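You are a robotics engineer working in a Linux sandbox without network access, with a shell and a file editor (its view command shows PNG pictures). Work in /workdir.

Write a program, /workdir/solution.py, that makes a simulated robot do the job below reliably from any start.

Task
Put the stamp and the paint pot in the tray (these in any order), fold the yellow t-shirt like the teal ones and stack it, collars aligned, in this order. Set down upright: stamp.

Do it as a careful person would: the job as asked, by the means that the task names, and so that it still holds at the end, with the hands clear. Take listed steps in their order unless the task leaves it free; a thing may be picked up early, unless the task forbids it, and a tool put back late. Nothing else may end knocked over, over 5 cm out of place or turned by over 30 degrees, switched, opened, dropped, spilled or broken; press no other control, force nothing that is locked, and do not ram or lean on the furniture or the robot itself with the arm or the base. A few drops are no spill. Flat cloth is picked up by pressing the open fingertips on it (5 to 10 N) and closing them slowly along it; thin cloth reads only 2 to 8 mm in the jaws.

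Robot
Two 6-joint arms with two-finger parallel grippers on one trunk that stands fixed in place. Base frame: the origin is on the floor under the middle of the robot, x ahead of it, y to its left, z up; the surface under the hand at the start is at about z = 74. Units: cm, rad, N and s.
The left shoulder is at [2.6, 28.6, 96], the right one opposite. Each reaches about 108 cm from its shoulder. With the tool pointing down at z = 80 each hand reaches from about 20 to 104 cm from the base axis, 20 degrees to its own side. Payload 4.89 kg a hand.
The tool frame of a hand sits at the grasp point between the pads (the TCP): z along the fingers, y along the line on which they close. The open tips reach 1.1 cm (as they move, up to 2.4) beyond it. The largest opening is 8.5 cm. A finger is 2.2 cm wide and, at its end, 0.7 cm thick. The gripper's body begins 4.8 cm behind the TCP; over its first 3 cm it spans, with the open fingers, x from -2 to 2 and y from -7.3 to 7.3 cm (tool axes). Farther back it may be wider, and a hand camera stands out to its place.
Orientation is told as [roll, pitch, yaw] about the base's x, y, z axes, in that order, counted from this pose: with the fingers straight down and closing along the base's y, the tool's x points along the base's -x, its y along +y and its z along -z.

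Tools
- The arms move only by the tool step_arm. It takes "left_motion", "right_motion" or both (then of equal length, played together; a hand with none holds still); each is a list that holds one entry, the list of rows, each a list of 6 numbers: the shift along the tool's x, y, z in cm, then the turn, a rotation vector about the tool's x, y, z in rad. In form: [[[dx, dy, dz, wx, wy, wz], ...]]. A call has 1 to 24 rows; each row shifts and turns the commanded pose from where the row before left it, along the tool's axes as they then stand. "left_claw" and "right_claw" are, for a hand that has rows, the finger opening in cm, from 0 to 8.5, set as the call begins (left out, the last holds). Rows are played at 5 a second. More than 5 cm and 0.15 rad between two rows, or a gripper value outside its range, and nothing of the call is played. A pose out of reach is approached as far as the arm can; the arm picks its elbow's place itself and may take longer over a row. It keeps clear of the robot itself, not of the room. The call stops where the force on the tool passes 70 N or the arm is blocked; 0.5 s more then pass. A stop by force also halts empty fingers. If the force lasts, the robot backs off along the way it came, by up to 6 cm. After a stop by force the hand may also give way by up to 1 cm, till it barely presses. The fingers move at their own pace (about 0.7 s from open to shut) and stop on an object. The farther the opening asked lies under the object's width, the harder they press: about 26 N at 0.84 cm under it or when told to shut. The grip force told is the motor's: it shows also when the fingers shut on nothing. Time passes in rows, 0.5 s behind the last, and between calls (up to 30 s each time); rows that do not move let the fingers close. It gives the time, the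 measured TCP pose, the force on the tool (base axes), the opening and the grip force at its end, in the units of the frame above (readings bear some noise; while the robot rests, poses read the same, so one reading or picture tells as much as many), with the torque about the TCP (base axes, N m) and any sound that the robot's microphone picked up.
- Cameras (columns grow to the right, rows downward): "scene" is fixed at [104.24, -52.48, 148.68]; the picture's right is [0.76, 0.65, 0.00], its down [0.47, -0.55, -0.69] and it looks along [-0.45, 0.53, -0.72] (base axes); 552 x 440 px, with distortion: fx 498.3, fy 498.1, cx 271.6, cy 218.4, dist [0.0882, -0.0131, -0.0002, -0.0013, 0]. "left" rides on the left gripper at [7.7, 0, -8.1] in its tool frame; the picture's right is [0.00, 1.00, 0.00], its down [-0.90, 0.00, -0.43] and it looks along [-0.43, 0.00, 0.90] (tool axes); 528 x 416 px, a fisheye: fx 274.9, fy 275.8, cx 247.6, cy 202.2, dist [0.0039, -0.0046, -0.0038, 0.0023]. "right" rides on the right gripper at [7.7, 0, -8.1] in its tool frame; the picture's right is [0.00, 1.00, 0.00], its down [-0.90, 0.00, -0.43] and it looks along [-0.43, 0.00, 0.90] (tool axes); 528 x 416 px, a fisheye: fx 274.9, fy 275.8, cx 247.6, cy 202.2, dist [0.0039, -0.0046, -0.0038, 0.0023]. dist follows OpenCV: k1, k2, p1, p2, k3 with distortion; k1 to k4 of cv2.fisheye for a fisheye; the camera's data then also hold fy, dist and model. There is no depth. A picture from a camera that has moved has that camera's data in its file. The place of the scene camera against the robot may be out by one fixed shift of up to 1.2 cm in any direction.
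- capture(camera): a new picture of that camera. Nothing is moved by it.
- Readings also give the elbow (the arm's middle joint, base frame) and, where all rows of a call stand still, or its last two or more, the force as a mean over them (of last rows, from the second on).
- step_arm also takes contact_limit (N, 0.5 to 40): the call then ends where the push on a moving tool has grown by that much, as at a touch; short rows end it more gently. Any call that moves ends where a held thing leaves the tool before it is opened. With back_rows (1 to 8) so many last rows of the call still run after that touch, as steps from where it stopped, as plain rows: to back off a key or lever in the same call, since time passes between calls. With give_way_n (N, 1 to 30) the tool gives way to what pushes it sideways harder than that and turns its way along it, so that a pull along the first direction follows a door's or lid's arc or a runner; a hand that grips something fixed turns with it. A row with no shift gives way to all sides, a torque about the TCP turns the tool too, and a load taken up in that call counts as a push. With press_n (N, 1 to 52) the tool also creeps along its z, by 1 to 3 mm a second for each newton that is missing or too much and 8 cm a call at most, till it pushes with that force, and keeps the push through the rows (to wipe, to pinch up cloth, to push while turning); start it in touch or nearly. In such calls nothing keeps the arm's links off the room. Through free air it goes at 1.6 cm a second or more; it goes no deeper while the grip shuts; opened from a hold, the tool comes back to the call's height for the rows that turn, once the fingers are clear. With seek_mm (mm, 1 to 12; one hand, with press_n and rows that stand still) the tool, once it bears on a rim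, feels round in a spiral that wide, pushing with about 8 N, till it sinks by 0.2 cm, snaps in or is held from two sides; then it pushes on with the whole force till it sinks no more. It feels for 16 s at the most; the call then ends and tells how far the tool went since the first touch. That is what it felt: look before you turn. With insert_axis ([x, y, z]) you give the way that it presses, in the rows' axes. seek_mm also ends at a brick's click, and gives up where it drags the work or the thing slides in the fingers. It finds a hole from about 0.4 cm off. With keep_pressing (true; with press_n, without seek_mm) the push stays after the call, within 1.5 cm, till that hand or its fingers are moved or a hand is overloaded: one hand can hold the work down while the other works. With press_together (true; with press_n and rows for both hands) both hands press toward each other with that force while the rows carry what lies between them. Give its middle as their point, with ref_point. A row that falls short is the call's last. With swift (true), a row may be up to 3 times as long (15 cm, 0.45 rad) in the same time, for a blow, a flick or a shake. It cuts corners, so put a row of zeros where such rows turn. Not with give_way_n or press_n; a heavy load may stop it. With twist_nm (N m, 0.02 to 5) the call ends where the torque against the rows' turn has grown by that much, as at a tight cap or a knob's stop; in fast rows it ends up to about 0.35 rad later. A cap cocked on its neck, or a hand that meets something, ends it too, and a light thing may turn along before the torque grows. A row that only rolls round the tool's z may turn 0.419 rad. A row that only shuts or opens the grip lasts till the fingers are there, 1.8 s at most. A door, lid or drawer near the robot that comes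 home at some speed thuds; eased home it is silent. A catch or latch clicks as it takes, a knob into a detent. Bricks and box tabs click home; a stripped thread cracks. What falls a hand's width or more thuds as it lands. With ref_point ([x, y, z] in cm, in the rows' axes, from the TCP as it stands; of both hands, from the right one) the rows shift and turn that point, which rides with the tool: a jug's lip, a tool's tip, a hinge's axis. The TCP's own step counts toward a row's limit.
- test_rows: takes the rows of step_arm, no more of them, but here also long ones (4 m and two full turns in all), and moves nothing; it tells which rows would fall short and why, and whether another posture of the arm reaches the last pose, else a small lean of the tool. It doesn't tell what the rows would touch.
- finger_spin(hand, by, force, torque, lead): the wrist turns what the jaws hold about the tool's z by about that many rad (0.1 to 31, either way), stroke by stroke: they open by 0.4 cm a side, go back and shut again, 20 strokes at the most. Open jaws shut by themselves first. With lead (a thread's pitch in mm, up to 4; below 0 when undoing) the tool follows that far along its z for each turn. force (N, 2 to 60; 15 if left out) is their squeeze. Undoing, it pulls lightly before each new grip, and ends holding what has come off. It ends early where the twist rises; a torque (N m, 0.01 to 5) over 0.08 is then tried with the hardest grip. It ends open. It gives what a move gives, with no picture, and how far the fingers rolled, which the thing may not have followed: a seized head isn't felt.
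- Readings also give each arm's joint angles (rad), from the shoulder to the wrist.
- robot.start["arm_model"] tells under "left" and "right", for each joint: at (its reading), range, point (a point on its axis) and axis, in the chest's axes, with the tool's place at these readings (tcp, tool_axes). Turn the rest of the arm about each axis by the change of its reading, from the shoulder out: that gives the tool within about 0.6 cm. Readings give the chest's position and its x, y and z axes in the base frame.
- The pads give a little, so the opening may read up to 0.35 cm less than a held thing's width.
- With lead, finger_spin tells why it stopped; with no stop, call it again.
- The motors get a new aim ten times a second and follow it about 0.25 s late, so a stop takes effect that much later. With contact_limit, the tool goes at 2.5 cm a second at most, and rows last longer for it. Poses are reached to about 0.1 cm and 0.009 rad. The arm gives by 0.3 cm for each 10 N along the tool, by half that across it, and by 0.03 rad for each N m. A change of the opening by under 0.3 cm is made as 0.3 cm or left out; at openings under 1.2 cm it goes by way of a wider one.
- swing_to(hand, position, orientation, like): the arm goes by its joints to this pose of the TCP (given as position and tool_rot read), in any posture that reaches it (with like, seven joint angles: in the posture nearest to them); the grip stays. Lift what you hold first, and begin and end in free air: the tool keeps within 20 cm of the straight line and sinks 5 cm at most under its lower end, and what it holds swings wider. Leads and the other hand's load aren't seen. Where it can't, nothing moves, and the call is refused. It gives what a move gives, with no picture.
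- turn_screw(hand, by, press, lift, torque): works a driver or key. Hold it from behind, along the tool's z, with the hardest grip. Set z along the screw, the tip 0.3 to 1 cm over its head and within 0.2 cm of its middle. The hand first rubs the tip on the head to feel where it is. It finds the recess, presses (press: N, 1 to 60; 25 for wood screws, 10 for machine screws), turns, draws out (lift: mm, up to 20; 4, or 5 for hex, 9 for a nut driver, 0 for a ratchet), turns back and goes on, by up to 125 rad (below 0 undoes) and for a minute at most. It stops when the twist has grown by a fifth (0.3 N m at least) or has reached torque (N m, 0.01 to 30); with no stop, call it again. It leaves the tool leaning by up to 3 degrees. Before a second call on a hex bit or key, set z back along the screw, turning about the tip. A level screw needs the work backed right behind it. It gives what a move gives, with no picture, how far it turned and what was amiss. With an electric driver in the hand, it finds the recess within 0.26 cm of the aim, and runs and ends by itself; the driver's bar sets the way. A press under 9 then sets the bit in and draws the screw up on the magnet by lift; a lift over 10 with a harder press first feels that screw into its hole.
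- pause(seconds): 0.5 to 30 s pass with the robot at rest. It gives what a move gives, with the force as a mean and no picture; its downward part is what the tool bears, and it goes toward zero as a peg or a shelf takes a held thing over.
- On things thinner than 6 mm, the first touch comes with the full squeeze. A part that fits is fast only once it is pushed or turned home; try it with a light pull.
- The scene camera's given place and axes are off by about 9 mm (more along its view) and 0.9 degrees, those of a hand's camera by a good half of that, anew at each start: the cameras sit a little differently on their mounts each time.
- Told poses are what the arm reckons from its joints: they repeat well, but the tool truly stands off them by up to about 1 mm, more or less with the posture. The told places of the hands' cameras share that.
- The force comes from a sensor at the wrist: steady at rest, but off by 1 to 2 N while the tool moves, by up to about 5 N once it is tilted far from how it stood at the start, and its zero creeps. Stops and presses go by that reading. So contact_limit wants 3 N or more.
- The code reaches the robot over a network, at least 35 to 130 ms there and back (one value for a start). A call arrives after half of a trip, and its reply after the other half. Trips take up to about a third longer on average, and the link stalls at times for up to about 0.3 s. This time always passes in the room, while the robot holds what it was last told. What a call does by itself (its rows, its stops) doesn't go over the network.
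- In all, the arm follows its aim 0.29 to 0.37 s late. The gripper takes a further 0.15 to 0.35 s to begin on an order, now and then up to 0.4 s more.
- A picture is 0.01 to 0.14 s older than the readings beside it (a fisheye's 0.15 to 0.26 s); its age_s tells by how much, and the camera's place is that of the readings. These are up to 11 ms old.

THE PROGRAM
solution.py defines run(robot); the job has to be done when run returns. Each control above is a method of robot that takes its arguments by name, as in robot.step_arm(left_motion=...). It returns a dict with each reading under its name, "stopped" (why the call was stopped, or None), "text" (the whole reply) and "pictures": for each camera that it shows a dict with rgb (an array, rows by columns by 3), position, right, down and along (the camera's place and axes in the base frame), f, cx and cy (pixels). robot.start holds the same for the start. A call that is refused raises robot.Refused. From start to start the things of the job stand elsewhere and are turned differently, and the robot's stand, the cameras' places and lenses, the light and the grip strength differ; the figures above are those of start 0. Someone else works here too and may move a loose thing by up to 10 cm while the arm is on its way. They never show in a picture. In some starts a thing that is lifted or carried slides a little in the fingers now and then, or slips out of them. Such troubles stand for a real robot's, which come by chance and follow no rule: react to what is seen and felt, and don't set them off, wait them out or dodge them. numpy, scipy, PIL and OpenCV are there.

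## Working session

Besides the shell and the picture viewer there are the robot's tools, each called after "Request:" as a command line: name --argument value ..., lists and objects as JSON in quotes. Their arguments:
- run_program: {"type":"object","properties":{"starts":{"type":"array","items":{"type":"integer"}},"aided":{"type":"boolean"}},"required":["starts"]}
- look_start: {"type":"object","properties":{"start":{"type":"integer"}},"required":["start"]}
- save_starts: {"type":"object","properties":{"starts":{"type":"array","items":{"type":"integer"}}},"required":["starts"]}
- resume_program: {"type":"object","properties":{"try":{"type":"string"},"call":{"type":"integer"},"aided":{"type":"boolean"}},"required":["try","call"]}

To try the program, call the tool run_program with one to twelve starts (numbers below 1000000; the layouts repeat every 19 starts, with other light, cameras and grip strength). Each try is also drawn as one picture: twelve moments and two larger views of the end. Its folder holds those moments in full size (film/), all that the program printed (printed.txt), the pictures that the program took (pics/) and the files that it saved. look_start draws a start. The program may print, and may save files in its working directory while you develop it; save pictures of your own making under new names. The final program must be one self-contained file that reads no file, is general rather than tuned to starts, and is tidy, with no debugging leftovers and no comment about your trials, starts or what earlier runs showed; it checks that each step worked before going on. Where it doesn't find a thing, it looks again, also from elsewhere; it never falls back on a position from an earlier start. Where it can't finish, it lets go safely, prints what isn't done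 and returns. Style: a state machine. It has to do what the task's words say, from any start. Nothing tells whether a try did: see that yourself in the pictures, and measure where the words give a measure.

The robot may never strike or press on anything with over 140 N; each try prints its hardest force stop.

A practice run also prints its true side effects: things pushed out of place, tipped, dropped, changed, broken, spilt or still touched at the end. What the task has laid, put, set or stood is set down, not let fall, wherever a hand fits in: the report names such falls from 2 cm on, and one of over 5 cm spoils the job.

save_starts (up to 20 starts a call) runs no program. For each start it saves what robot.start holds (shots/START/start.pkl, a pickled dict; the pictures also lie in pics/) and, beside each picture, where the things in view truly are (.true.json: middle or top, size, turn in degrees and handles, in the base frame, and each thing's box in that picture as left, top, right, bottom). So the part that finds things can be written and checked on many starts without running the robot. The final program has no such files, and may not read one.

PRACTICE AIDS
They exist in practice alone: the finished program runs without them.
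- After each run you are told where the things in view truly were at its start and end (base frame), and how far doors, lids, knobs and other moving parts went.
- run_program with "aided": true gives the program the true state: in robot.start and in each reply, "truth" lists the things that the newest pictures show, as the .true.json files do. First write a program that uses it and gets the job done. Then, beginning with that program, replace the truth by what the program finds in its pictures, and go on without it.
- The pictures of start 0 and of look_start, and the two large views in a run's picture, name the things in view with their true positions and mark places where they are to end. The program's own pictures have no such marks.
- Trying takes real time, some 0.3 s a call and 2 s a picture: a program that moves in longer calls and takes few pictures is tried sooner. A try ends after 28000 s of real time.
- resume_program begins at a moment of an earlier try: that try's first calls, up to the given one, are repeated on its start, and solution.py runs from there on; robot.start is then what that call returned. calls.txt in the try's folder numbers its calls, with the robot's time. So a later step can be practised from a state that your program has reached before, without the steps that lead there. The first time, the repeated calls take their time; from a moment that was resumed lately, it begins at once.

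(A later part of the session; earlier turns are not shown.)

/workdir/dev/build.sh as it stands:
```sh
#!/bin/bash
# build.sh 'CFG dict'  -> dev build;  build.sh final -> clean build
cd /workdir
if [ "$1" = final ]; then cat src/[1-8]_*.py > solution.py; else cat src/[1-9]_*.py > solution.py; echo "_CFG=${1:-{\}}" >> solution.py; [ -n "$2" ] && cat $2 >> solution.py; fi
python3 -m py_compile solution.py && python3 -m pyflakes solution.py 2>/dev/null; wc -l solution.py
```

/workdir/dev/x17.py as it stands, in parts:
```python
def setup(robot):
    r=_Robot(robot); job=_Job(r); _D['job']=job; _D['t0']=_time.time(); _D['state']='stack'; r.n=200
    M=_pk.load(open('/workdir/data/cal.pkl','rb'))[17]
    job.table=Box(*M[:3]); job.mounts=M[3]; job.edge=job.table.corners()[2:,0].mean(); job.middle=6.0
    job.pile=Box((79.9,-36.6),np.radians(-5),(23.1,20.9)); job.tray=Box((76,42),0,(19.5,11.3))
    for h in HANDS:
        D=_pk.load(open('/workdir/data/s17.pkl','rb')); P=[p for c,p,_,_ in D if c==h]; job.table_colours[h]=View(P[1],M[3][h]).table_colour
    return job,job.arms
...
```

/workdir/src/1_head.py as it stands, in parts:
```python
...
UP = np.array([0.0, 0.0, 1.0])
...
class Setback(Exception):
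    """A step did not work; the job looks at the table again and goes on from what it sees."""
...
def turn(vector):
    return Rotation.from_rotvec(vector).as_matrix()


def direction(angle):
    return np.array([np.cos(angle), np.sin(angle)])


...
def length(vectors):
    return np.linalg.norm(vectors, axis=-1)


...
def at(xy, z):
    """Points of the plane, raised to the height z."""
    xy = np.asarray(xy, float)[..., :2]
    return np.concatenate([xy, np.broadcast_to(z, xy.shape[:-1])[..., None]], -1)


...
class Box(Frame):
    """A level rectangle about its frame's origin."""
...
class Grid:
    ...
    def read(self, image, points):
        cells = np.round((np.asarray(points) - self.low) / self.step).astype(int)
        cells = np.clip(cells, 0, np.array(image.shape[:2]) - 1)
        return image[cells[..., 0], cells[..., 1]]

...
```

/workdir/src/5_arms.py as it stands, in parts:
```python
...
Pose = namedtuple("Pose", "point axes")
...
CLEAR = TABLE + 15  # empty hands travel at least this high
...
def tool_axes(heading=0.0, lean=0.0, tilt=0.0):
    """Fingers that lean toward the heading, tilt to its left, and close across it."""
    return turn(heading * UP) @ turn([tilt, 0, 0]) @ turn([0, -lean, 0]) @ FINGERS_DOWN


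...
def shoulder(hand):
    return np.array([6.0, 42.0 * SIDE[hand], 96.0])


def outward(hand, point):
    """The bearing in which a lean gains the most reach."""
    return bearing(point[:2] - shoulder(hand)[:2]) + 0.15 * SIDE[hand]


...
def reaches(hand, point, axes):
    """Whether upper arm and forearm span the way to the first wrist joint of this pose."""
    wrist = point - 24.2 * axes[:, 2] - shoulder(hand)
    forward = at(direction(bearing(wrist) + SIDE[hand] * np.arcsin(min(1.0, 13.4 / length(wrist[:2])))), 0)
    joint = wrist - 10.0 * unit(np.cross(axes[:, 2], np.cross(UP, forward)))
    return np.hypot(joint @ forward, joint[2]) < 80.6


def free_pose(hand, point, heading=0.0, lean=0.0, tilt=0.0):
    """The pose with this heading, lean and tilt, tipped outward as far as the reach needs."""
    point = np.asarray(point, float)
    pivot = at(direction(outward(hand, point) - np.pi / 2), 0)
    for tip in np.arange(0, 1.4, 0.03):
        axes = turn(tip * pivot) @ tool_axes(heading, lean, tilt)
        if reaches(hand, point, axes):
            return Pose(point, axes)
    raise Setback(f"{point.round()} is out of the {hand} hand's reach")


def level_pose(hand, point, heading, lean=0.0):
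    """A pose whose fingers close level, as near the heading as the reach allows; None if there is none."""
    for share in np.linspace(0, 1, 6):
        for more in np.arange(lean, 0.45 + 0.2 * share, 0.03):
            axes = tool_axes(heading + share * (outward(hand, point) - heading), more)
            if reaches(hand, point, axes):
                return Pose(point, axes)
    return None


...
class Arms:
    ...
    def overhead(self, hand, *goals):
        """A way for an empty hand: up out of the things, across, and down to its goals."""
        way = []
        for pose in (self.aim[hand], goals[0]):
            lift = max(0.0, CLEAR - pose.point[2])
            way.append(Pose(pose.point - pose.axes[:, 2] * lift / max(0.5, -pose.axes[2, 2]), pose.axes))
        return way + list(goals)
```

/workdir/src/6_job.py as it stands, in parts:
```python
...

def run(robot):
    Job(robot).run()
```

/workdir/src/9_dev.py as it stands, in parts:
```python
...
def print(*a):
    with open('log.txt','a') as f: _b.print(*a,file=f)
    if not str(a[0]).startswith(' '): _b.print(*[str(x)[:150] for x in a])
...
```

```bash
cd /workdir && cat src/3_things.py && cat dev/x17.py dev/insp.py dev/last.sh dev/sheet.py && ls runs dev
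```

```text
# ---------------------------------------------------------------- finding the rigid things

# An item is a body of revolution: convex parts, each given as (height, radius) rings.
Item = namedtuple("Item", "name parts radius grip_height grip_width")
STAMP = Item("stamp", (((0.4, 2.6), (1.7, 2.6)), ((1.7, 0.9), (3.0, 0.9)),
                       ((2.9, 0.9), (4.0, 1.55), (5.6, 1.55), (6.3, 1.1))), 2.6, 4.4, 3.0)
POT = Item("paint pot", (((0, 2.2), (5.5, 2.2)),), 2.2, 3.8, 4.4)
Sighting = namedtuple("Sighting", "place lying match")  # lying: bearing from foot to top, or None
TRAY_FLOOR, TRAY_RIM = TABLE + 0.4, TABLE + 2.2


def table_grid(table, step=0.25):
    return Grid(table.corners().min(0), table.corners().max(0), step)


def whole(view, grid, mask, z):
    """Whether the picture shows the mask with a margin all round."""
    return view.sees(grid, z)[grid.smooth(mask, cv2.MORPH_DILATE, 1.0)].all()


def find_tray(view, table):
    grid, z = table_grid(table), TRAY_RIM - 0.6
    pale = view.plan("grey", grid, z) | view.plan("wood", grid, z) | view.plan("red", grid, z)
    pale &= table.outside(view.ground(view.pixels(at(grid.xy, z)), TABLE)) < -0.7
    for blob in blobs(grid.smooth(pale, cv2.MORPH_CLOSE, 0.75)):
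        if pale[blob].mean() < 0.6:
            continue
        blob = largest(grid.smooth(blob, cv2.MORPH_OPEN, 2.9))
        if blob.sum() * grid.step ** 2 < 120 or not whole(view, grid, blob, z):
            return None
        box = Box.around(grid.xy[blob])
        if box.size[1] > box.size[0]:
            box = Box.around(grid.xy[blob], box.angle - np.sign(box.angle) * np.pi / 2)
        return box if blob.sum() * grid.step ** 2 > 0.85 * box.size.prod() else None
    return None


def print_cells(view, grid, z, cloth):
    """The cells of a shirt's flower print."""
    marks = view.plan("red", grid, z) | view.plan("white", grid, z)
    return marks & (grid.depth(cloth) > 0.8)


def find_pile(view, table, z):
    """The teal pile as a box whose first axis points to the collars, away from the print."""
    grid = table_grid(table)
    pile = largest(grid.smooth(view.plan("teal", grid, z), cv2.MORPH_OPEN, 0.5))
    flowers = print_cells(view, grid, z, pile)
    if pile.sum() * grid.step ** 2 < 300 or not flowers.any() or not whole(view, grid, pile, z):
        return None
    return Box.around(grid.xy[pile], bearing(grid.xy[pile].mean(0) - grid.xy[flowers].mean(0)))


def item_rings(item, place, lying):
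    """The outline points of each part of an item that stands at a place, or lies with its grip there."""
    angles = np.linspace(0, 2 * np.pi, 20, endpoint=False)
    if lying is None:
        foot, axes = at(place, TABLE), np.eye(3)
    else:
        axes = turn(lying * UP) @ turn([0, np.pi / 2, 0])
        foot = at(place, TABLE + item.radius) - item.grip_height * axes[:, 2]
    return [foot + np.concatenate([at(radius * direction(angles).T, height) for height, radius in part]) @ axes.T
            for part in item.parts]


def fit_item(view, item, blob, hidden):
    """The pose, standing or lying, whose silhouette matches a blob of the picture best."""
    middle = np.argwhere(blob).mean(0)[::-1]
    half = int(1.3 * np.sqrt(blob.sum())) + 4
    zoom = 60.0 / half
    crop = np.array([[zoom, 0, 60 - zoom * middle[0]], [0, zoom, 60 - zoom * middle[1]]])
    blob, hidden = (cv2.warpAffine(m.astype(np.float32), crop, (120, 120)) for m in (blob, hidden))

    def mismatch(pose):
        shape = np.zeros((120, 120), np.uint8)
        for points in item_rings(item, pose[:2], pose[2] / 3 if len(pose) > 2 else None):
            hull = cv2.convexHull(np.round(16 * (view.pixels(points) * zoom + crop[:, 2])).astype(np.int32))
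            cv2.fillConvexPoly(shape, hull, 1, shift=4)
        return 1 - (shape * blob).sum() / np.maximum(shape * (1 - hidden), blob).sum()

    def refine(pose):
        simplex = np.vstack([pose, pose + 0.8 * np.eye(len(pose))])
        return minimize(mismatch, pose, method="Nelder-Mead", options=dict(initial_simplex=simplex, xatol=0.05))

    centre = view.ground(middle, TABLE + 2.6)
    stands = refine(centre)
    starts = [np.r_[centre + 1.5 * direction(angle), 3 * angle] for angle in np.arange(0, 6.2, np.pi / 6)]
    lies = refine(min(starts, key=mismatch))
    if lies.fun > stands.fun - 0.04:
        return Sighting(stands.x, None, 1 - stands.fun)
    place, lying = lies.x[:2], lies.x[2] / 3
    if item is POT:  # its silhouette is the same from both ends, but the lid is the paler one
        along = np.linspace(-3.3, 1.2, 10)[None, :, None] * direction(lying)
        light = view.sample(view.colour, at(place + along, TABLE + 2 * item.radius))[0, :, 2]
        if light[:3].mean() > light[-3:].mean():
            place, lying = place + (5.5 - 2 * item.grip_height) * direction(lying), lying + np.pi
    return Sighting(place, wrap(lying), 1 - lies.fun)


def find_item(view, item, table, tray):
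    """The best sighting of the stamp anywhere on the table, or of the pot outside the tray."""
    pixels = np.indices(view.clear.shape)[::-1].transpose(1, 2, 0)
    hidden = view.mask("yellow") | view.mask("teal")
    hidden = cv2.dilate(np.any([hidden, *blobs(hidden)], axis=0).astype(np.uint8), np.ones((3, 3), np.uint8)) > 0
    hidden |= (view.clear == 0) | (table.outside(view.ground(pixels, TABLE)) > -0.7)
    if item is STAMP:
        shown = view.mask("wood")
    else:
        hidden |= view.mask("wood") | (tray.outside(view.ground(pixels, TRAY_RIM - 1)) < 1.0)
        shown = ~view.mask("table") & (view.colour[..., 2] > -0.9)
    shown = cv2.morphologyEx((shown & ~hidden).astype(np.uint8), cv2.MORPH_OPEN, np.ones((3, 3), np.uint8))
    sightings = []
    for blob in blobs(shown):
        middle = view.ground(np.argwhere(blob).mean(0)[::-1], TABLE + 3)
        area = blob.sum() * (length(at(middle, TABLE + 3) - view.place) / view.focus[0]) ** 2
        if 11 < area < 50 and (item is STAMP or view.mask("white")[blob].mean() > 0.15):
            sightings.append(fit_item(view, item, blob, hidden & ~blob))
    best = max(sightings, key=lambda sighting: sighting.match, default=None)
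    return best if best and best.match > (0.58 if item is STAMP else 0.68) else None


def find_stowed_pot(view, tray):
    """The place of the pot in the tray, by the round edge of its lid or else by its red label."""
    grid = Grid(tray.origin - 12, tray.origin + 12, 0.15)
    inside = tray.outside(grid.xy) < -2.0
    light = view.sample(view.colour, at(grid.xy, TABLE + 5.9))[..., 2]
    slopes = np.gradient(light, grid.step)
    ring = direction(np.linspace(0, 2 * np.pi, 32, endpoint=False)).T
    falls = [np.roll(-(way[0] * slopes[0] + way[1] * slopes[1]), np.round(-POT.radius * way / grid.step).astype(int),
                     (0, 1)) for way in ring]
    roundness = np.tanh(np.array(falls) / 0.15).mean(0) * inside
    if roundness.max() > 0.72:
        return grid.xy[np.unravel_index(roundness.argmax(), roundness.shape)]
    beside_stamp = grid.smooth(grid.smooth(view.plan("wood", grid, TABLE + 2), cv2.MORPH_OPEN, 0.6), cv2.MORPH_DILATE, 2)
    label = grid.xy[view.plan("red", grid, TABLE + 2) & (tray.outside(grid.xy) < -0.5) & ~beside_stamp]
    return label.mean(0) if len(label) * grid.step ** 2 > 0.6 else None


def setup(robot):
    r=_Robot(robot); job=_Job(r); _D['job']=job; _D['t0']=_time.time(); _D['state']='stack'; r.n=200
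    M=_pk.load(open('/workdir/data/cal.pkl','rb'))[17]
    job.table=Box(*M[:3]); job.mounts=M[3]; job.edge=job.table.corners()[2:,0].mean(); job.middle=6.0
    job.pile=Box((79.9,-36.6),np.radians(-5),(23.1,20.9)); job.tray=Box((76,42),0,(19.5,11.3))
    for h in HANDS:
        D=_pk.load(open('/workdir/data/s17.pkl','rb')); P=[p for c,p,_,_ in D if c==h]; job.table_colours[h]=View(P[1],M[3][h]).table_colour
    return job,job.arms
def snap(job,cam='scene'): job.robot.capture(camera=cam)
def finish(job):
    cloth=job.see_cloth(job.pile.origin,19,46,TABLE+5.5); signs=np.array([(1,1),(1,-1),(-1,-1),(-1,1)])
    print('lack',(job.pile.size/2-signs*cloth.edges(job.pile)).round(1).tolist())
    for t in job.robot.truth:
        if 'shirt' in t['name']: print(t['name'][:6],t['centre'],t.get('yaw') or t.get('corners'),t.get('top_z'),t.get('lies_open'))
def tipped(hand,point,axes):
    pivot = at(direction(outward(hand, point) - np.pi / 2), 0)
    for tip in np.arange(0, 1.4, 0.03):
        if reaches(hand, point, turn(tip * pivot) @ axes): return Pose(point, turn(tip * pivot) @ axes)
def hammock(robot,S,inset,opening,inward,lift,lay,slack=0.0):
    job,arms=setup(robot); pile=job.pile
    cloth=job.see_cloth((76,6),17,44,TABLE+1.8); packet=Box.around(cloth.points); print('packet',packet.origin,packet.size,np.degrees(packet.angle))
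    sides=dict(zip(HANDS[::-1],cloth.sides(packet,[S])[0]))
    loc={h:np.array([S,sides[h]-inset*SIDE[h]]) for h in HANDS}
    final={h:level_pose(h,at(pile.world(loc[h]),TABLE+7.6),pile.angle) for h in HANDS}
    back=turn((packet.angle-pile.angle)*UP)
    poses={h:Pose(at(packet.world(loc[h]),TABLE+2.9),back@final[h].axes) for h in HANDS}
    job.travel({h:[p] for h,p in poses.items()},opening); arms.stay(poses,rows=3,press_n=7)
    arms.move({h:[arms.aim[h].point,arms.aim[h].point-at(inward*SIDE[h]*packet.axes[1],0)] for h in HANDS},0,step=inward/6,press_n=7)
    loc={h:packet.local(arms.aim[h].point[:2]) for h in HANDS}
    P=lambda f,*zs:{h:[tipped(h,at(f.world(loc[h]+(x,-slack*SIDE[h])),TABLE+z),turn((f.angle-pile.angle)*UP)@final[h].axes) for x,z in zs] for h in HANDS}
    job.carry(P(packet,*lift),step=3); snap(job)
    job.carry(P(pile,*lay),step=3)
    job.release({h:1.5*SIDE[h]*pile.axes[1] for h in HANDS},3.5)
    finish(job)
def ham2(robot,lean,tilt,lay,S=0.0,inset=1.0,opening=5.0,inward=1.2,slack=0.0,gap=2.2,lift=((0,11),)):
    job,arms=setup(robot); pile=job.pile
    cloth=job.see_cloth((76,6),17,44,TABLE+1.8); packet=Box.around(cloth.points); print('packet',packet.origin,packet.size,np.degrees(packet.angle))
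    st=np.arange(-8,8.1,2); sl,off=np.polyfit(st,cloth.sides(packet,st).mean(1),1); 
    cw=Frame(packet.origin,packet.angle+np.pi/2); s2,o2=np.polyfit(st,cloth.sides(cw,st)[:,1],1); print('slopes',np.degrees(sl),np.degrees(s2))
    packet=Box(packet.world((0,off)),packet.angle+(sl+s2)/2,packet.size)
    sides=dict(zip(HANDS[::-1],cloth.sides(packet,[S])[0]))
    loc={h:np.array([S,sides[h]-inset*SIDE[h]]) for h in HANDS}
    def pose(h,f,xy,z,t):
        ax=tool_axes(f.angle,lean,-SIDE[h]*t); return Pose(at(f.world(xy),TABLE+z)-2.2*ax[:,2],ax)
    job.travel({h:[pose(h,packet,loc[h],1.2,0)] for h in HANDS},opening); arms.stay(HANDS,rows=3,press_n=7)
    arms.move({h:[arms.aim[h].point,arms.aim[h].point-at(inward*SIDE[h]*packet.axes[1],0)] for h in HANDS},0,step=inward/6,press_n=7)
    loc={h:packet.local((arms.aim[h].point+2.2*arms.aim[h].axes[:,2])[:2]) for h in HANDS}; print(' loc',loc)
    P=lambda f,*zs:{h:[pose(h,f,loc[h]+(x,-slack*SIDE[h]),z,tilt) for x,z in zs] for h in HANDS}
    print('reach',[reaches('left',*p) for p in P(pile,*lay)['left']])
    job.carry(P(packet,*lift),step=3); snap(job)
    job.carry(P(pile,*lay),step=3)
    arms.stay(HANDS,gap)
    arms.move({h:[arms.aim[h].point+at(2.5*SIDE[h]*pile.axes[1],0.3),arms.aim[h].point+at(3.5*SIDE[h]*pile.axes[1],4)] for h in HANDS},step=1.5)
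    finish(job); return job
def ham3(robot,lean,tilt,lift,lay,S=8.0,inset=1.0,opening=5.0,inward=1.0,slack=0.0,gap=2.5,plean=0.0):
    job,arms=setup(robot); pile=job.pile
    cloth=job.see_cloth((76,6),17,44,TABLE+1.8); packet=Box.around(cloth.points)
    st=np.arange(-8,8.1,2); sl,off=np.polyfit(st,cloth.sides(packet,st).mean(1),1); 
    cw=Frame(packet.origin,packet.angle+np.pi/2); s2,o2=np.polyfit(st,cloth.sides(cw,st)[:,1],1)
    packet=Box(packet.world((0,off)),packet.angle+(sl+s2)/2,packet.size); print('packet',packet.origin,packet.size,np.degrees(packet.angle))
    sides=dict(zip(HANDS[::-1],cloth.sides(packet,[S])[0]))
    loc={h:np.array([S,sides[h]-inset*SIDE[h]]) for h in HANDS}
    def pose(h,f,xy,z,l,t):
        ax=tool_axes(f.angle,l,-SIDE[h]*t); return Pose(at(f.world(xy),TABLE+z)-2.2*ax[:,2],ax)
    job.travel({h:[pose(h,packet,loc[h],1.2,plean,0)] for h in HANDS},opening); arms.stay(HANDS,rows=3,press_n=7)
    arms.move({h:[arms.aim[h].point,arms.aim[h].point-at(inward*SIDE[h]*packet.axes[1],0)] for h in HANDS},0,step=inward/6,press_n=7)
    loc={h:packet.local((arms.aim[h].point+2.2*arms.aim[h].axes[:,2])[:2]) for h in HANDS}; print(' loc',loc)
    P=lambda f,*zs:{h:[pose(h,f,loc[h]+(x,-slack*SIDE[h]),z,lean,tilt) for x,z in zs] for h in HANDS}
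    print('reach',[bool(reaches('left',*p)) for p in P(pile,*lay)['left']])
    job.carry(P(packet,*lift),step=3); snap(job)
    job.carry(P(pile,*lay),step=3)
    arms.stay(HANDS,gap)
    arms.move({h:[arms.aim[h].point+at(2.0*SIDE[h]*pile.axes[1],0.3),arms.aim[h].point+at(3*SIDE[h]*pile.axes[1],4)] for h in HANDS},step=1.5)
    finish(job); return job
def ham4(robot,lean,tilt,lift,lay,S=8.0,inset=1.0,opening=5.0,inward=1.0,slack=0.0,gap=2.5,plean=0.0,ptilt=0.25,back=0.0):
    job,arms=setup(robot); pile=job.pile
    cloth=job.see_cloth((76,6),17,44,TABLE+1.8); packet=Box.around(cloth.points)
    st=np.arange(-8,8.1,2); sl,off=np.polyfit(st,cloth.sides(packet,st).mean(1),1); 
    cw=Frame(packet.origin,packet.angle+np.pi/2); s2,o2=np.polyfit(st,cloth.sides(cw,st)[:,1],1)
    packet=Box(packet.world((0,off)),packet.angle+(sl+s2)/2,packet.size); print('packet',packet.origin,packet.size,np.degrees(packet.angle))
    sides=dict(zip(HANDS[::-1],cloth.sides(packet,[S])[0]))
    loc={h:np.array([S,sides[h]-inset*SIDE[h]]) for h in HANDS}
    def pose(h,f,xy,z,l,t):
        ax=tool_axes(f.angle,l,-SIDE[h]*t); return Pose(at(f.world(xy),TABLE+z)-2.2*ax[:,2],ax)
    job.travel({h:[pose(h,packet,loc[h],1.5,plean,ptilt)] for h in HANDS},opening); arms.stay(HANDS,rows=3,press_n=7)
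    arms.move({h:[arms.aim[h].point,arms.aim[h].point-at(inward*SIDE[h]*packet.axes[1],0)] for h in HANDS},2.4,step=inward/4,press_n=7)
    arms.stay(HANDS,rows=3,press_n=7); arms.stay(HANDS,0,press_n=7)
    loc={h:packet.local((arms.aim[h].point+2.2*arms.aim[h].axes[:,2])[:2]) for h in HANDS}; print(' loc',loc)
    P=lambda f,*zs:{h:[pose(h,f,loc[h]+(x,-slack*SIDE[h]),z,lean,tilt) for x,z in zs] for h in HANDS}
    print('reach',[bool(reaches('left',*p)) for p in P(pile,*lay)['left']])
    job.carry(P(packet,*lift),step=3); snap(job)
    job.carry(P(pile,*lay),step=3)
    arms.stay(HANDS,gap)
    arms.move({h:[arms.aim[h].point+at(2.0*SIDE[h]*pile.axes[1],0.3),arms.aim[h].point+at(3*SIDE[h]*pile.axes[1],4)] for h in HANDS},step=1.5)
    finish(job); return job
import sys,re,os
exec(''.join(open(f).read() for f in sorted(__import__('glob').glob('/workdir/src/[1-5]_*.py'))))
import pickle,glob,time
np.set_printoptions(suppress=True,linewidth=200,precision=1)
dev=open('/workdir/src/9_dev.py').read(); exec(dev[dev.index('def _dec'):dev.index('_D={}')]); Errand=namedtuple('Errand','a b c d')
ims=[]
for run in sys.argv[1:]:
  for st in sorted(glob.glob(run+'/st*_inspect.pkl')):
    d=pickle.load(open(st,'rb')); J=_dec(d['job']); n=d['n']
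    cs=[c for c in sorted(glob.glob(run+'/c*_inspect.png')) if n<int(c[-15:-12])<=n+5]
    if not cs: continue
    k=int(cs[-1][-15:-12]); p,m,c,truth=pickle.load(open(f'{run}/v{k:03d}.pkl','rb')); view=View(p,m,c)
    cloth=Cloth(view,J['table'],TABLE+.5); t=time.time(); dr,mt=recognise(cloth,*J['laid_from']); dr=dr.right_way_up(cloth,J.get('tips'))
    G=[dr.grips(cloth).get(i) for i in range(4)]; held=dr.held_tips()
    opts=[(LAYS_TO_GO[(a,b)]+.5*held.keys().isdisjoint((a,b)),a,b) for a,b in LAYS_TO_GO if G[a] and G[b] and can_hold(dict(left=G[a].place,right=G[b].place))]
    c=(cloth.points.min(0)+cloth.points.max(0))/2; hi=c+(26,33); S=0.24; g=Grid(hi-(52,66),hi,S)
    im=np.ascontiguousarray(np.clip(view.sample(view.rgb,at(g.xy,TABLE+.5)),0,255).astype(np.uint8)[::-1,::-1]); px=lambda p:(int((hi[1]-p[1])/S),int((hi[0]-p[0])/S))
    for h in dr.halves(): cv2.polylines(im,[np.array([px(p) for p in h])],True,(0,90,255),1)
    for t in truth or []:
        if 'own_corners' in t:
            for i,p in enumerate(t['own_corners']): cv2.circle(im,px(p),3,[(255,0,0),(255,120,120),(0,0,255),(0,200,255)][i],-1)
    for i,gp in enumerate(G):
        if gp: cv2.drawMarker(im,px(gp.place),(0,0,0),0,9,1); cv2.putText(im,str(i),(px(gp.place)[0]+4,px(gp.place)[1]-3),0,.5,(255,255,255))
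    cv2.putText(im,f"{run.split('start')[1]}:{k} {mt:.2f} {min(opts) if opts else None}",(3,14),0,.45,(255,255,255))
    print(run[-2:],k,dr.held.ravel(),round(mt,2),'pr',round(len(cloth.print)*.04,1),sorted(opts)[:3])
    held=={3:0,2:1} and cloth.lies_flat(); ims.append(cv2.resize(im,(275,217)))
while len(ims)%6: ims.append(ims[0]*0)
cv2.imwrite('/workdir/viz/a.png',np.vstack([np.hstack(ims[i:i+6]) for i in range(0,len(ims),6)])[...,::-1])
#!/bin/bash
# last experiment: log + pictures
cd /workdir; R=runs/$(ls runs | tail -1); cut -c1-200 $R/log.txt | grep -v "teal\|truth\|folded"
python3 dev/sheet.py out=/workdir/viz/b.png cols=3 w=480 h=380 $(ls $R/c*_*.png | tail -1) $R/pics/$(ls $R/pics | grep scene.png | tail -1) $R/pics/$(ls $R/pics | grep right.png | tail -1)
import sys,cv2,numpy as np,glob
def sheet(fs,out='/workdir/viz/a.png',cols=3,w=528,h=416):
    ims=[]
    for f in fs:
        a=cv2.imread(f); s=min(w/a.shape[1],h/a.shape[0]); a=cv2.resize(a,None,fx=s,fy=s,interpolation=cv2.INTER_AREA if s<1 else cv2.INTER_CUBIC)
        im=np.zeros((h,w,3),np.uint8); im[:min(h,a.shape[0]),:min(w,a.shape[1])]=a[:h,:w]
        p=f.split('/'); r=[x for x in p if '_start' in x]
        cv2.putText(im,(r[0].replace('start','')+' ' if r else '')+p[-1][:-4],(4,14),0,.5,(0,0,255),1,cv2.LINE_AA); ims.append(im)
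    while len(ims)%cols: ims.append(ims[0]*0)
    cv2.imwrite(out,np.vstack([np.hstack(ims[i:i+cols]) for i in range(0,len(ims),cols)]))
if __name__=='__main__':
    a=sys.argv[1:]; kw={}
    while a and '=' in a[0]:
        k,v=a.pop(0).split('='); kw[k]=v if k=='out' else int(v)
    sheet(a,**kw)
dev:
base.py
build.sh
insp.py
last.sh
layouts.py
montage.py
off.py
sheet.py
vv.py
x17.py

runs:
002_start0
003_start0
004_start17
004_start3
005_start17
006_start17
007_start17
008_start17
009_start17
010_start17
011_start17
012_start17
013_start17
014_start17
015_start17
016_start17
017_start0
017_start1
017_start2
017_start3
017_start4
017_start5
017_start6
017_start7
017_start8
017_start9
018_start10
018_start11
018_start12
018_start13
018_start14
018_start15
018_start16
018_start17
018_start18
019_start0
019_start11
019_start12
019_start16
019_start4
019_start7
020_start0
020_start1
020_start11
020_start13
020_start17
020_start9
021_start17
022_start17
023_start17
024_start17
025_start17
026_start17
027_start17
028_start17
```

```bash
cd /workdir && python3 - <<'E'
s=open('dev/x17.py').read()
open('dev/x17s.py','w').write(s[:s.index('def snap')]+'''
def run(robot):
    job,arms=setup(robot); job.edge=58.0; job.middle=6.0
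    job.pile_in_reach=lambda: (lambda p: p if length(p.origin-(75.5,-27))<2.5 else Box((75.5,-27),0.1,p.size))(job.pile)
    job.check_tray=lambda:'done'
    try: job.run('check_packet')
    except Exception: print(_tb.format_exc()[-1500:])
''')
E
dev/build.sh "{}" dev/x17s.py
```

```text
1595 solution.py
```

Request:
resume_program --try "014_start17" --call 108 --aided true

```text
start 17: the program ran to its end; ended at 215 s after 0 calls; force stops 0; side effects: none; picture: runs/029_start17/film.png
truly, at the start (base frame, cm): stamp middle [74.1, 12.0, 77.1], turned 46.0 degrees; tray top [76.0, 42.0, 74.4], turned -90.0 degrees; paint pot middle [85.6, 12.4, 76.7], turned 37.0 degrees; yellow t-shirt middle [80.4, -4.4, 77.0], its own corners (two of the hem, then the upper outer ends) [[72.8, -2.0, 74.2], [79.2, -7.2, 74.5], [78.8, -12.9, 74.1], [75.4, 4.8, 74.1]], the middle of its top edge [90.2, -7.4, 74.9], 18% lying open; tray middle [76.0, 42.0, 75.1], turned -90.0 degrees; folded teal t-shirt middle [79.5, -36.1, 77.1], turned -94.0 degrees; folded teal t-shirt middle [80.4, -37.3, 75.0], turned -97.0 degrees
truly, at the end (base frame, cm): stamp middle [71.7, 42.0, 77.5], turned 46.0 degrees; tray top [76.0, 42.0, 74.4], turned -90.0 degrees; paint pot middle [80.3, 42.1, 77.1], turned 42.0 degrees; yellow t-shirt middle [76.3, 5.6, 75.3], its own corners (two of the hem, then the upper outer ends) [[85.7, 10.9, 75.7], [83.2, 3.3, 75.4], [79.6, 6.6, 75.1], [78.2, 12.7, 75.3]], the middle of its top edge [88.7, 6.7, 74.2], 29% lying open; tray middle [76.0, 42.0, 75.1], turned -90.0 degrees
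Traceback (most recent call last):
  File "solution.py", line 1594, in run
    try: job.run('check_packet')
         ~~~~~~~^^^^^^^^^^^^^^^^
  File "s
```

```bash
cd /workdir && cat runs/029_start17/log.txt
```

```text
Traceback (most recent call last):
  File "solution.py", line 1594, in run
    try: job.run('check_packet')
         ~~~~~~~^^^^^^^^^^^^^^^^
  File "solution.py", line 822, in run
    state = self.enter(state)
  File "solution.py", line 1555, in enter
    _pk.dump(dict(t=s.arms.reading['t'],pos=[s.arms.reading[h+'_position'] for h in HANDS],n=r.n,state=state,aim=_enc(s.arms.aim),opening=s.arms.opening,
    ~~~~~~~~^^^^^^^^^^^^^^^^^^^^^^^^^^^^^^^^^^^^^^^^^^^^^^^^^^^^^^^^^^^^^^^^^^^^^^^^^^^^^^^^^^^^^^^^^^^^^^^^^^^^^^^^^^^^^^^^^^^^^^^^^^^^^^^^^^^^^^^^^^^^^
AttributeError: Can't get local object 'run.<locals>.<lambda>'
```

```bash
cd /workdir && sed -i "s/job.pile_in_reach=lambda: \(.*\)/_Job.pile_in_reach=lambda self: \1/; s/job.check_tray=lambda:'done'/_Job.check_tray=lambda self:'done'/" dev/x17s.py && dev/build.sh "{}" dev/x17s.py
```

```text
1595 solution.py
```

Request:
resume_program --try "014_start17" --call 108 --aided true

```text
start 17: the program ran to its end; ended at 400 s after 84 calls; force stops 0; side effects: none; picture: runs/030_start17/film.png
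truly, at the start (base frame, cm): stamp middle [74.1, 12.0, 77.1], turned 46.0 degrees; tray top [76.0, 42.0, 74.4], turned -90.0 degrees; paint pot middle [85.6, 12.4, 76.7], turned 37.0 degrees; yellow t-shirt middle [80.4, -4.4, 77.0], its own corners (two of the hem, then the upper outer ends) [[72.8, -2.0, 74.2], [79.2, -7.2, 74.5], [78.8, -12.9, 74.1], [75.4, 4.8, 74.1]], the middle of its top edge [90.2, -7.4, 74.9], 18% lying open; tray middle [76.0, 42.0, 75.1], turned -90.0 degrees; folded teal t-shirt middle [79.5, -36.1, 77.1], turned -94.0 degrees; folded teal t-shirt middle [80.4, -37.3, 75.0], turned -97.0 degrees
truly, at the end (base frame, cm): stamp middle [71.7, 42.0, 77.5], turned 46.0 degrees; tray top [76.0, 42.0, 74.4], turned -90.0 degrees; paint pot middle [80.3, 42.1, 77.1], turned 42.0 degrees; yellow t-shirt middle [76.3, 5.6, 75.3], its own corners (two of the hem, then the upper outer ends) [[85.7, 10.9, 75.7], [83.2, 3.3, 75.4], [79.6, 6.6, 75.1], [78.2, 12.7, 75.3]], the middle of its top edge [88.7, 6.7, 74.2], 29% lying open; folded teal t-shirt middle [79.5, -36.1, 77.1], turned -94.0 degrees; folded teal t-shirt middle [80.4, -37.3, 75.0], turned -97.0 degrees; tray middle [76.0, 42.0, 75.1], turned -90.0 degrees
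fetch_pile: the right hand fell short of its goal
fetch_pile: the right hand fell short of its goal
fetch_pile: the right hand fell short of its goal
fetch_pile: the right hand fell short of its goal
fetch_pile: the right hand fell short of its goal
fetch_pile: the right hand fell short of its goal
fetch_pile: the right hand fell short of its goal
fetch_pile: the right hand fell short of its goal
fetch_pile: the right hand fell short of its goal
fetch_pile: the right hand fell short of its goal
fetch_pile: the right hand fell short of its goal
fetch_pile: the right hand fell short of its goal
fetch_pile: the right hand fell short of its goal
fetch_pile: the right hand fell short of its goal
fetch_pile: the right hand fell short of its goal
fetch_pile: the right hand fell short of its goal
fetch_pile: the right hand fell short of its goal
fetch_pile: the right hand fell short of its goal
fetch_pile: the right hand fell short of its goal
fetch_pile: the right hand fell short of its goal
Giving up 'fetch_pile' after 20 attempts.
Not done: the stamp is not in the tray; the paint pot is not in the tray; the yellow t-shirt is not folded and stacked neatly
```

```bash
cd /workdir && R=runs/$(ls runs | tail -1); cut -c1-190 $R/log.txt | grep -v "^  #.*l .* r \|cloth c" | head -70; python3 dev/sheet.py cols=4 w=360 h=310 $R/c*_*.png
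```

```text
 == check_packet @200 t=215 real 0 
   truth {'centre': [76.3, 5.6, 75.3], 'corners': [[86.9, 16.7, 74.2], [65.3, 15.9, 75.9], [66.0, -6.3, 75.9], [87.9, -4.1, 75.0]], 'top_z': 77.6, 'lies_open': 0.29}
   packet [76.8  5.5] [23.6 21.9] 2 fill 0.98 stray 0.8 excess [-0.7  0.4] print [-3.5 -0.1]
 == fetch_pile @202 t=219 real 5 
   pile [ 79.6 -36.1] -4.0 goal [ 75.5 -27. ] 6.0
   TEXT ['right hand out of reach, approached as far as the arm can: row 14 (row 14: joint 3 at its end (1 is at the shoulder); short by 1.8 cm and 0.122 rad)']
fetch_pile: the right hand fell short of its goal
  #206 [227 +1.4 r1] r [ 89.8 -53.2  91.7] F[ 0.7 -0.5 -0.5] g3.0 
 == fetch_pile @206 t=227 real 12 
   pile [ 79.6 -35.9] -5.0 goal [ 75.5 -27. ] 6.0
   TEXT ['right hand out of reach, approached as far as the arm can: row 14 (row 14: joint 3 at its end (1 is at the shoulder); short by 1.1 cm and 0.07 rad)']
fetch_pile: the right hand fell short of its goal
  #210 [235 +1.4 r2] r [ 89.7 -53.7  91.2] F[ 1.5 -0.6 -0.6] g3.0 
 == fetch_pile @210 t=235 real 20 
   pile [ 79.6 -36.1] -4.0 goal [ 75.5 -27. ] 6.0
   TEXT ['right hand out of reach, approached as far as the arm can: row 14 (row 14: joint 3 at its end (1 is at the shoulder); short by 1.8 cm and 0.122 rad)']
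fetch_pile: the right hand fell short of its goal
  #214 [244 +1.5 r1] r [ 89.7 -53.1  91.8] F[ 1.3 -0.3 -0.3] g3.0 
 == fetch_pile @214 t=244 real 27 
   pile [ 79.6 -35.9] -5.0 goal [ 75.5 -27. ] 6.0
   TEXT ['right hand out of reach, approached as far as the arm can: row 14 (row 14: joint 3 at its end (1 is at the shoulder); short by 1.1 cm and 0.07 rad)']
fetch_pile: the right hand fell short of its goal
  #218 [253 +1.4 r1] r [ 89.6 -54.   91.2] F[ 1.3 -0.2 -0.1] g3.0 
 == fetch_pile @218 t=253 real 35 
   pile [ 79.6 -35.9] -6.0 goal [ 75.5 -27. ] 6.0
   TEXT ['right hand out of reach, approached as far as the arm can: row 14 (row 14: joint 3 at its end (1 is at the shoulder); short by 1.1 cm and 0.07 rad)']
fetch_pile: the right hand fell short of its goal
  #222 [262 +1.3 r1] r [ 89.6 -53.9  91.3] F[ 1.1 -0.7 -0.2] g3.0 
 == fetch_pile @222 t=262 real 43 
   pile [ 79.6 -36. ] -4.0 goal [ 75.5 -27. ] 6.0
   TEXT ['right hand out of reach, approached as far as the arm can: row 14 (row 14: joint 3 at its end (1 is at the shoulder); short by 1.6 cm and 0.105 rad)']
fetch_pile: the right hand fell short of its goal
  #226 [270 +1.4 r2] r [ 89.8 -53.3  91.5] F[ 1.1 -0.4 -0.5] g3.0 
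 == fetch_pile @226 t=270 real 51 
   pile [ 79.5 -35.9] -5.0 goal [ 75.5 -27. ] 6.0
   TEXT ['right hand out of reach, approached as far as the arm can: row 14 (row 14: joint 3 at its end (1 is at the shoulder); short by 1.1 cm and 0.07 rad)']
fetch_pile: the right hand fell short of its goal
  #230 [279 +1.3 r1] r [ 89.7 -53.6  91.1] F[ 1.1 -0.2  0.2] g3.0 
 == fetch_pile @230 t=279 real 60 
   pile [ 79.6 -36. ] -4.0 goal [ 75.5 -27. ] 6.0
   TEXT ['right hand out of reach, approached as far as the arm can: row 14 (row 14: joint 3 at its end (1 is at the shoulder); short by 1.8 cm and 0.122 rad)']
fetch_pile: the right hand fell short of its goal
  #234 [288 +1.2 r2] r [ 89.9 -53.1  91.7] F[ 1.2 -0.2 -0.4] g3.0 
 == fetch_pile @234 t=288 real 68 
   pile [ 79.6 -36.1] -4.0 goal [ 75.5 -27. ] 6.0
   TEXT ['right hand out of reach, approached as far as the arm can: row 14 (row 14: joint 3 at its end (1 is at the shoulder); short by 1.9 cm and 0.122 rad)']
fetch_pile: the right hand fell short of its goal
  #238 [297 +1.4 r1] r [ 89.8 -53.1  91.8] F[ 1.4 -0.7  0. ] g3.0 
 == fetch_pile @238 t=297 real 78 
   pile [ 79.6 -36. ] -4.0 goal [ 75.5 -27. ] 6.0
   TEXT ['right hand out of reach, approached as far as the arm can: row 14 (row 14: joint 3 at its end (1 is at the shoulder); short by 1.7 cm and 0.105 rad)']
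fetch_pile: the right hand fell short of its goal
  #242 [305 +1.2 r1] r [ 89.8 -53.2  91.7] F[ 1.2 -0.1  0.3] g3.0 
 == fetch_pile @242 t=305 real 86 
   pile [ 79.6 -36. ] -4.0 goal [ 75.5 -27. ] 6.0
   TEXT ['right hand out of reach, approached as far as the arm can: row 14 (row 14: joint 3 at its end (1 is at the shoulder); short by 1.7 cm and 0.105 rad)']
fetch_pile: the right hand fell short of its goal
  #246 [314 +1.3 r1] r [ 89.8 -53.2  91.6] F[ 1.5 -0.3  0.1] g3.0 
 == fetch_pile @246 t=314 real 96 
   pile [ 79.6 -35.9] -5.0 goal [ 75.5 -27. ] 6.0
   TEXT ['right hand out of reach, approached as far as the arm can: row 14 (row 14: joint 3 at its end (1 is at the shoulder); short by 1.1 cm and 0.07 rad)']
fetch_pile: the right hand fell short of its goal
  #250 [323 +1.4 r2] r [ 89.7 -53.7  91.1] F[ 1.5 -0.3 -0.2] g3.0 
 == fetch_pile @250 t=323 real 106 
   pile [ 79.6 -36. ] -4.0 goal [ 75.5 -27. ] 6.0
   TEXT ['right hand out of reach, approached as far as the arm can: row 14 (row 14: joint 3 at its end (1 is at the shoulder); short by 1.8 cm and 0.122 rad)']
fetch_pile: the right hand fell short of its goal
  #254 [332 +1.4 r2] r [ 89.8 -53.2  91.8] F[ 0.9 -0.7 -0.1] g3.0 
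 == fetch_pile @254 t=332 real 117 
   pile [ 79.6 -36. ] -4.0 goal [ 75.5 -27. ] 6.0
```

```bash
cd /workdir && python3 - <<'E'
import re
p='src/5_arms.py'; s=open(p).read()
old=s[s.index('def free_pose'):s.index('def level_pose')]
new='''def within_reach(hand, point, axes):
    """The pose at this point, tipped outward from these axes as far as the reach needs."""
    point = np.asarray(point, float)
    pivot = at(direction(outward(hand, point) - np.pi / 2), 0)
    for tip in np.arange(0, 1.4, 0.03):
        if reaches(hand, point, turn(tip * pivot) @ axes):
            return Pose(point, turn(tip * pivot) @ axes)
    raise Setback(f"{point.round()} is out of the {hand} hand's reach")


def free_pose(hand, point, heading=0.0, lean=0.0):
    return within_reach(hand, point, tool_axes(heading, lean))


'''
s=s.replace(old,new)
old=s[s.index('        way = []\n        for pose in (self.aim[hand], goals[0])'):]
new='''        way = []
        for point, axes in (self.aim[hand], goals[0]):
            back = -axes[:, 2] / max(0.5, -axes[2, 2]) if axes[:2, 2] @ (point - shoulder(hand))[:2] > 0 else UP
            way.append(within_reach(hand, point + back * (CLEAR - point[2]), axes) if point[2] < CLEAR else Pose(point, axes))
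        return way + list(goals)


'''
s=s.replace(old,new)
open(p,'w').write(s)
E
dev/build.sh "{}" dev/x17s.py; grep -n "free_pose(" src/*.py | awk -F'free_pose' '{print $2}' | cut -c1-100
```

```text
1598 solution.py
(hand, point, heading=0.0, lean=0.0):
(hand, point) for point in ((min(x, self.edge + 12), y, TABLE + 58),
(hand, (56, SIDE[hand] * max(SIDE[hand] * y + 34, 20), TABLE + 32))
(hand, (x, SIDE[hand] * (y + aside), z), SIDE[hand] * heading, 0.05)]
(holder, point) for point in (*way, at(above, TABLE + height))],
(hand, (x, self.middle + SIDE[hand] * half, z), headings[hand])
(hand, point, heading) for point in way]}, step=3)
(hand, point, headings[hand]) for point in arc(start, end, 15, 8)]
("right", at(place, TABLE + 2.5), heading, lean).axes for place in stations),
```

Request:
resume_program --try "014_start17" --call 108 --aided true

```text
start 17: the program ran to its end; ended at 286 s after 31 calls; force stops 0; side effects: none; picture: runs/031_start17/film.png
truly, at the start (base frame, cm): stamp middle [74.1, 12.0, 77.1], turned 46.0 degrees; tray top [76.0, 42.0, 74.4], turned -90.0 degrees; paint pot middle [85.6, 12.4, 76.7], turned 37.0 degrees; yellow t-shirt middle [80.4, -4.4, 77.0], its own corners (two of the hem, then the upper outer ends) [[72.8, -2.0, 74.2], [79.2, -7.2, 74.5], [78.8, -12.9, 74.1], [75.4, 4.8, 74.1]], the middle of its top edge [90.2, -7.4, 74.9], 18% lying open; tray middle [76.0, 42.0, 75.1], turned -90.0 degrees; folded teal t-shirt middle [79.5, -36.1, 77.1], turned -94.0 degrees; folded teal t-shirt middle [80.4, -37.3, 75.0], turned -97.0 degrees
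truly, at the end (base frame, cm): stamp middle [71.7, 42.0, 77.5], turned 46.0 degrees; tray top [76.0, 42.0, 74.4], turned -90.0 degrees; paint pot middle [80.3, 42.1, 77.1], turned 42.0 degrees; yellow t-shirt middle [77.2, -34.9, 79.4], its own corners (two of the hem, then the upper outer ends) [[88.1, -30.0, 79.6], [84.1, -38.5, 79.5], [80.9, -34.3, 79.4], [80.5, -28.2, 79.0]], the middle of its top edge [89.1, -35.4, 78.3], 29% lying open; folded teal t-shirt middle [77.0, -34.5, 77.1], turned -93.0 degrees; folded teal t-shirt middle [78.3, -35.1, 75.0], turned -98.0 degrees; tray middle [76.0, 42.0, 75.1], turned -90.0 degrees
Not done: the stamp is not in the tray; the paint pot is not in the tray
```

```bash
cd /workdir && R=runs/$(ls runs | tail -1); cut -c1-190 $R/log.txt | grep -v "^  #.*l .* r \|cloth c" | head -50; python3 dev/sheet.py cols=4 w=360 h=310 $R/c*_*.png
```

```text
 == check_packet @200 t=215 real 0 
   truth {'centre': [76.3, 5.6, 75.3], 'corners': [[86.9, 16.7, 74.2], [65.3, 15.9, 75.9], [66.0, -6.3, 75.9], [87.9, -4.1, 75.0]], 'top_z': 77.6, 'lies_open': 0.29}
   packet [76.8  5.5] [23.6 21.9] 2 fill 0.98 stray 1.0 excess [-0.7  0.4] print [-3.5 -0.1]
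 == fetch_pile @202 t=219 real 4 
   pile [ 79.6 -36. ] -5.0 goal [ 75.5 -27. ] 6.0
  #206 [229 +3.0 r3] r [ 89.2 -52.4  77.1] F[ 1.  -0.3 -0.2] g0.0 contact_limit 
  #207 [232 +2.9 r4] r [ 85.3 -42.2  77.6] F[0.6 0.4 1.3] g0.0 
 == fetch_pile @207 t=232 real 17 
  #208 [233 +1.2 r1] r [ 85.4 -42.3  89. ] F[ 1.2 -0.1 -0.4] g0.0 
   pile [ 76.7 -28.9] -0.0 goal [ 76.7 -28.9] -0.0
 == stack @210 t=238 real 22 
   truth {'centre': [76.3, 5.6, 75.3], 'corners': [[86.9, 16.7, 74.2], [65.3, 15.9, 75.9], [66.0, -6.3, 75.9], [87.9, -4.1, 75.0]], 'top_z': 77.6, 'lies_open': 0.29}
   teal [76.2, -28.8, 77.1] -87.0 [21.5, 24.4, 2.1]
   teal [77.8, -30.6, 75.0] -93.0 [21.5, 24.4, 2.1]
   packet [76.8  5.6] [23.6 21.8] 2 fill 0.99 stray 1.0 excess [-1.1 -0.8] print [-3.6 -0.1]
 == check_stack @221 t=266 real 219 
   truth {'centre': [76.3, -28.7, 79.4], 'corners': [[86.5, -17.4, 80.6], [65.9, -17.8, 78.7], [65.7, -40.5, 79.8], [86.5, -40.0, 79.5]], 'top_z': 82.1, 'lies_open': 0.29}
   teal [76.2, -28.8, 77.1] -87.0 [21.5, 24.4, 2.1]
   teal [77.8, -30.6, 75.0] -93.0 [21.5, 24.4, 2.1]
   packet [ 76.9 -28.8] [23.2 21.9] 1 fill 0.99 stray 0.8 excess [-1.5 -0.7] print [-4.   0.1]
   misses [[-0.7, -0.0], [-0.3, 0.7], [1.2, 0.3], [0.7, -0.4]]
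 == return_tray @223 t=269 real 224 
 == return_pile @223 t=269 real 224 
   truth {'centre': [76.3, -28.7, 79.4], 'corners': [[86.5, -17.4, 80.6], [65.9, -17.8, 78.7], [65.7, -40.5, 79.8], [86.5, -40.0, 79.5]], 'top_z': 82.1, 'lies_open': 0.29}
   teal [76.2, -28.8, 77.1] -87.0 [21.5, 24.4, 2.1]
   teal [77.8, -30.6, 75.0] -93.0 [21.5, 24.4, 2.1]
   pile [ 77.2 -28.5] 1.0 home [ 79.8 -35.8] -5.0
  #227 [278 +3.1 r3] r [ 74.1 -12.2  77.1] F[-0.6 -0.3  2.5] g0.0 contact_limit 
  #228 [281 +2.6 r13] r [ 77.  -20.5  77.7] F[-0.5 -0.2  1.2] g0.0 
 == return_pile @228 t=281 real 248 
  #229 [282 +1.3 r1] r [ 74.7 -13.9  89. ] F[-0.1 -0.2  1.4] g0.0 
   truth {'centre': [77.2, -34.9, 79.4], 'corners': [[68.0, -22.7, 78.9], [65.2, -45.2, 79.7], [86.1, -47.2, 79.3], [88.7, -24.8, 80.6]], 'top_z': 82.0, 'lies_open': 0.29}
   teal [77.0, -34.5, 77.1] -93.0 [21.5, 24.4, 2.1]
   teal [78.3, -35.1, 75.0] -98.0 [21.5, 24.4, 2.1]
   pile [ 77.9 -34.7] -5.0 home [ 79.8 -35.8] -5.0
 == check_tray @231 t=286 real 254 
Not done: the stamp is not in the tray; the paint pot is not in the tray
```

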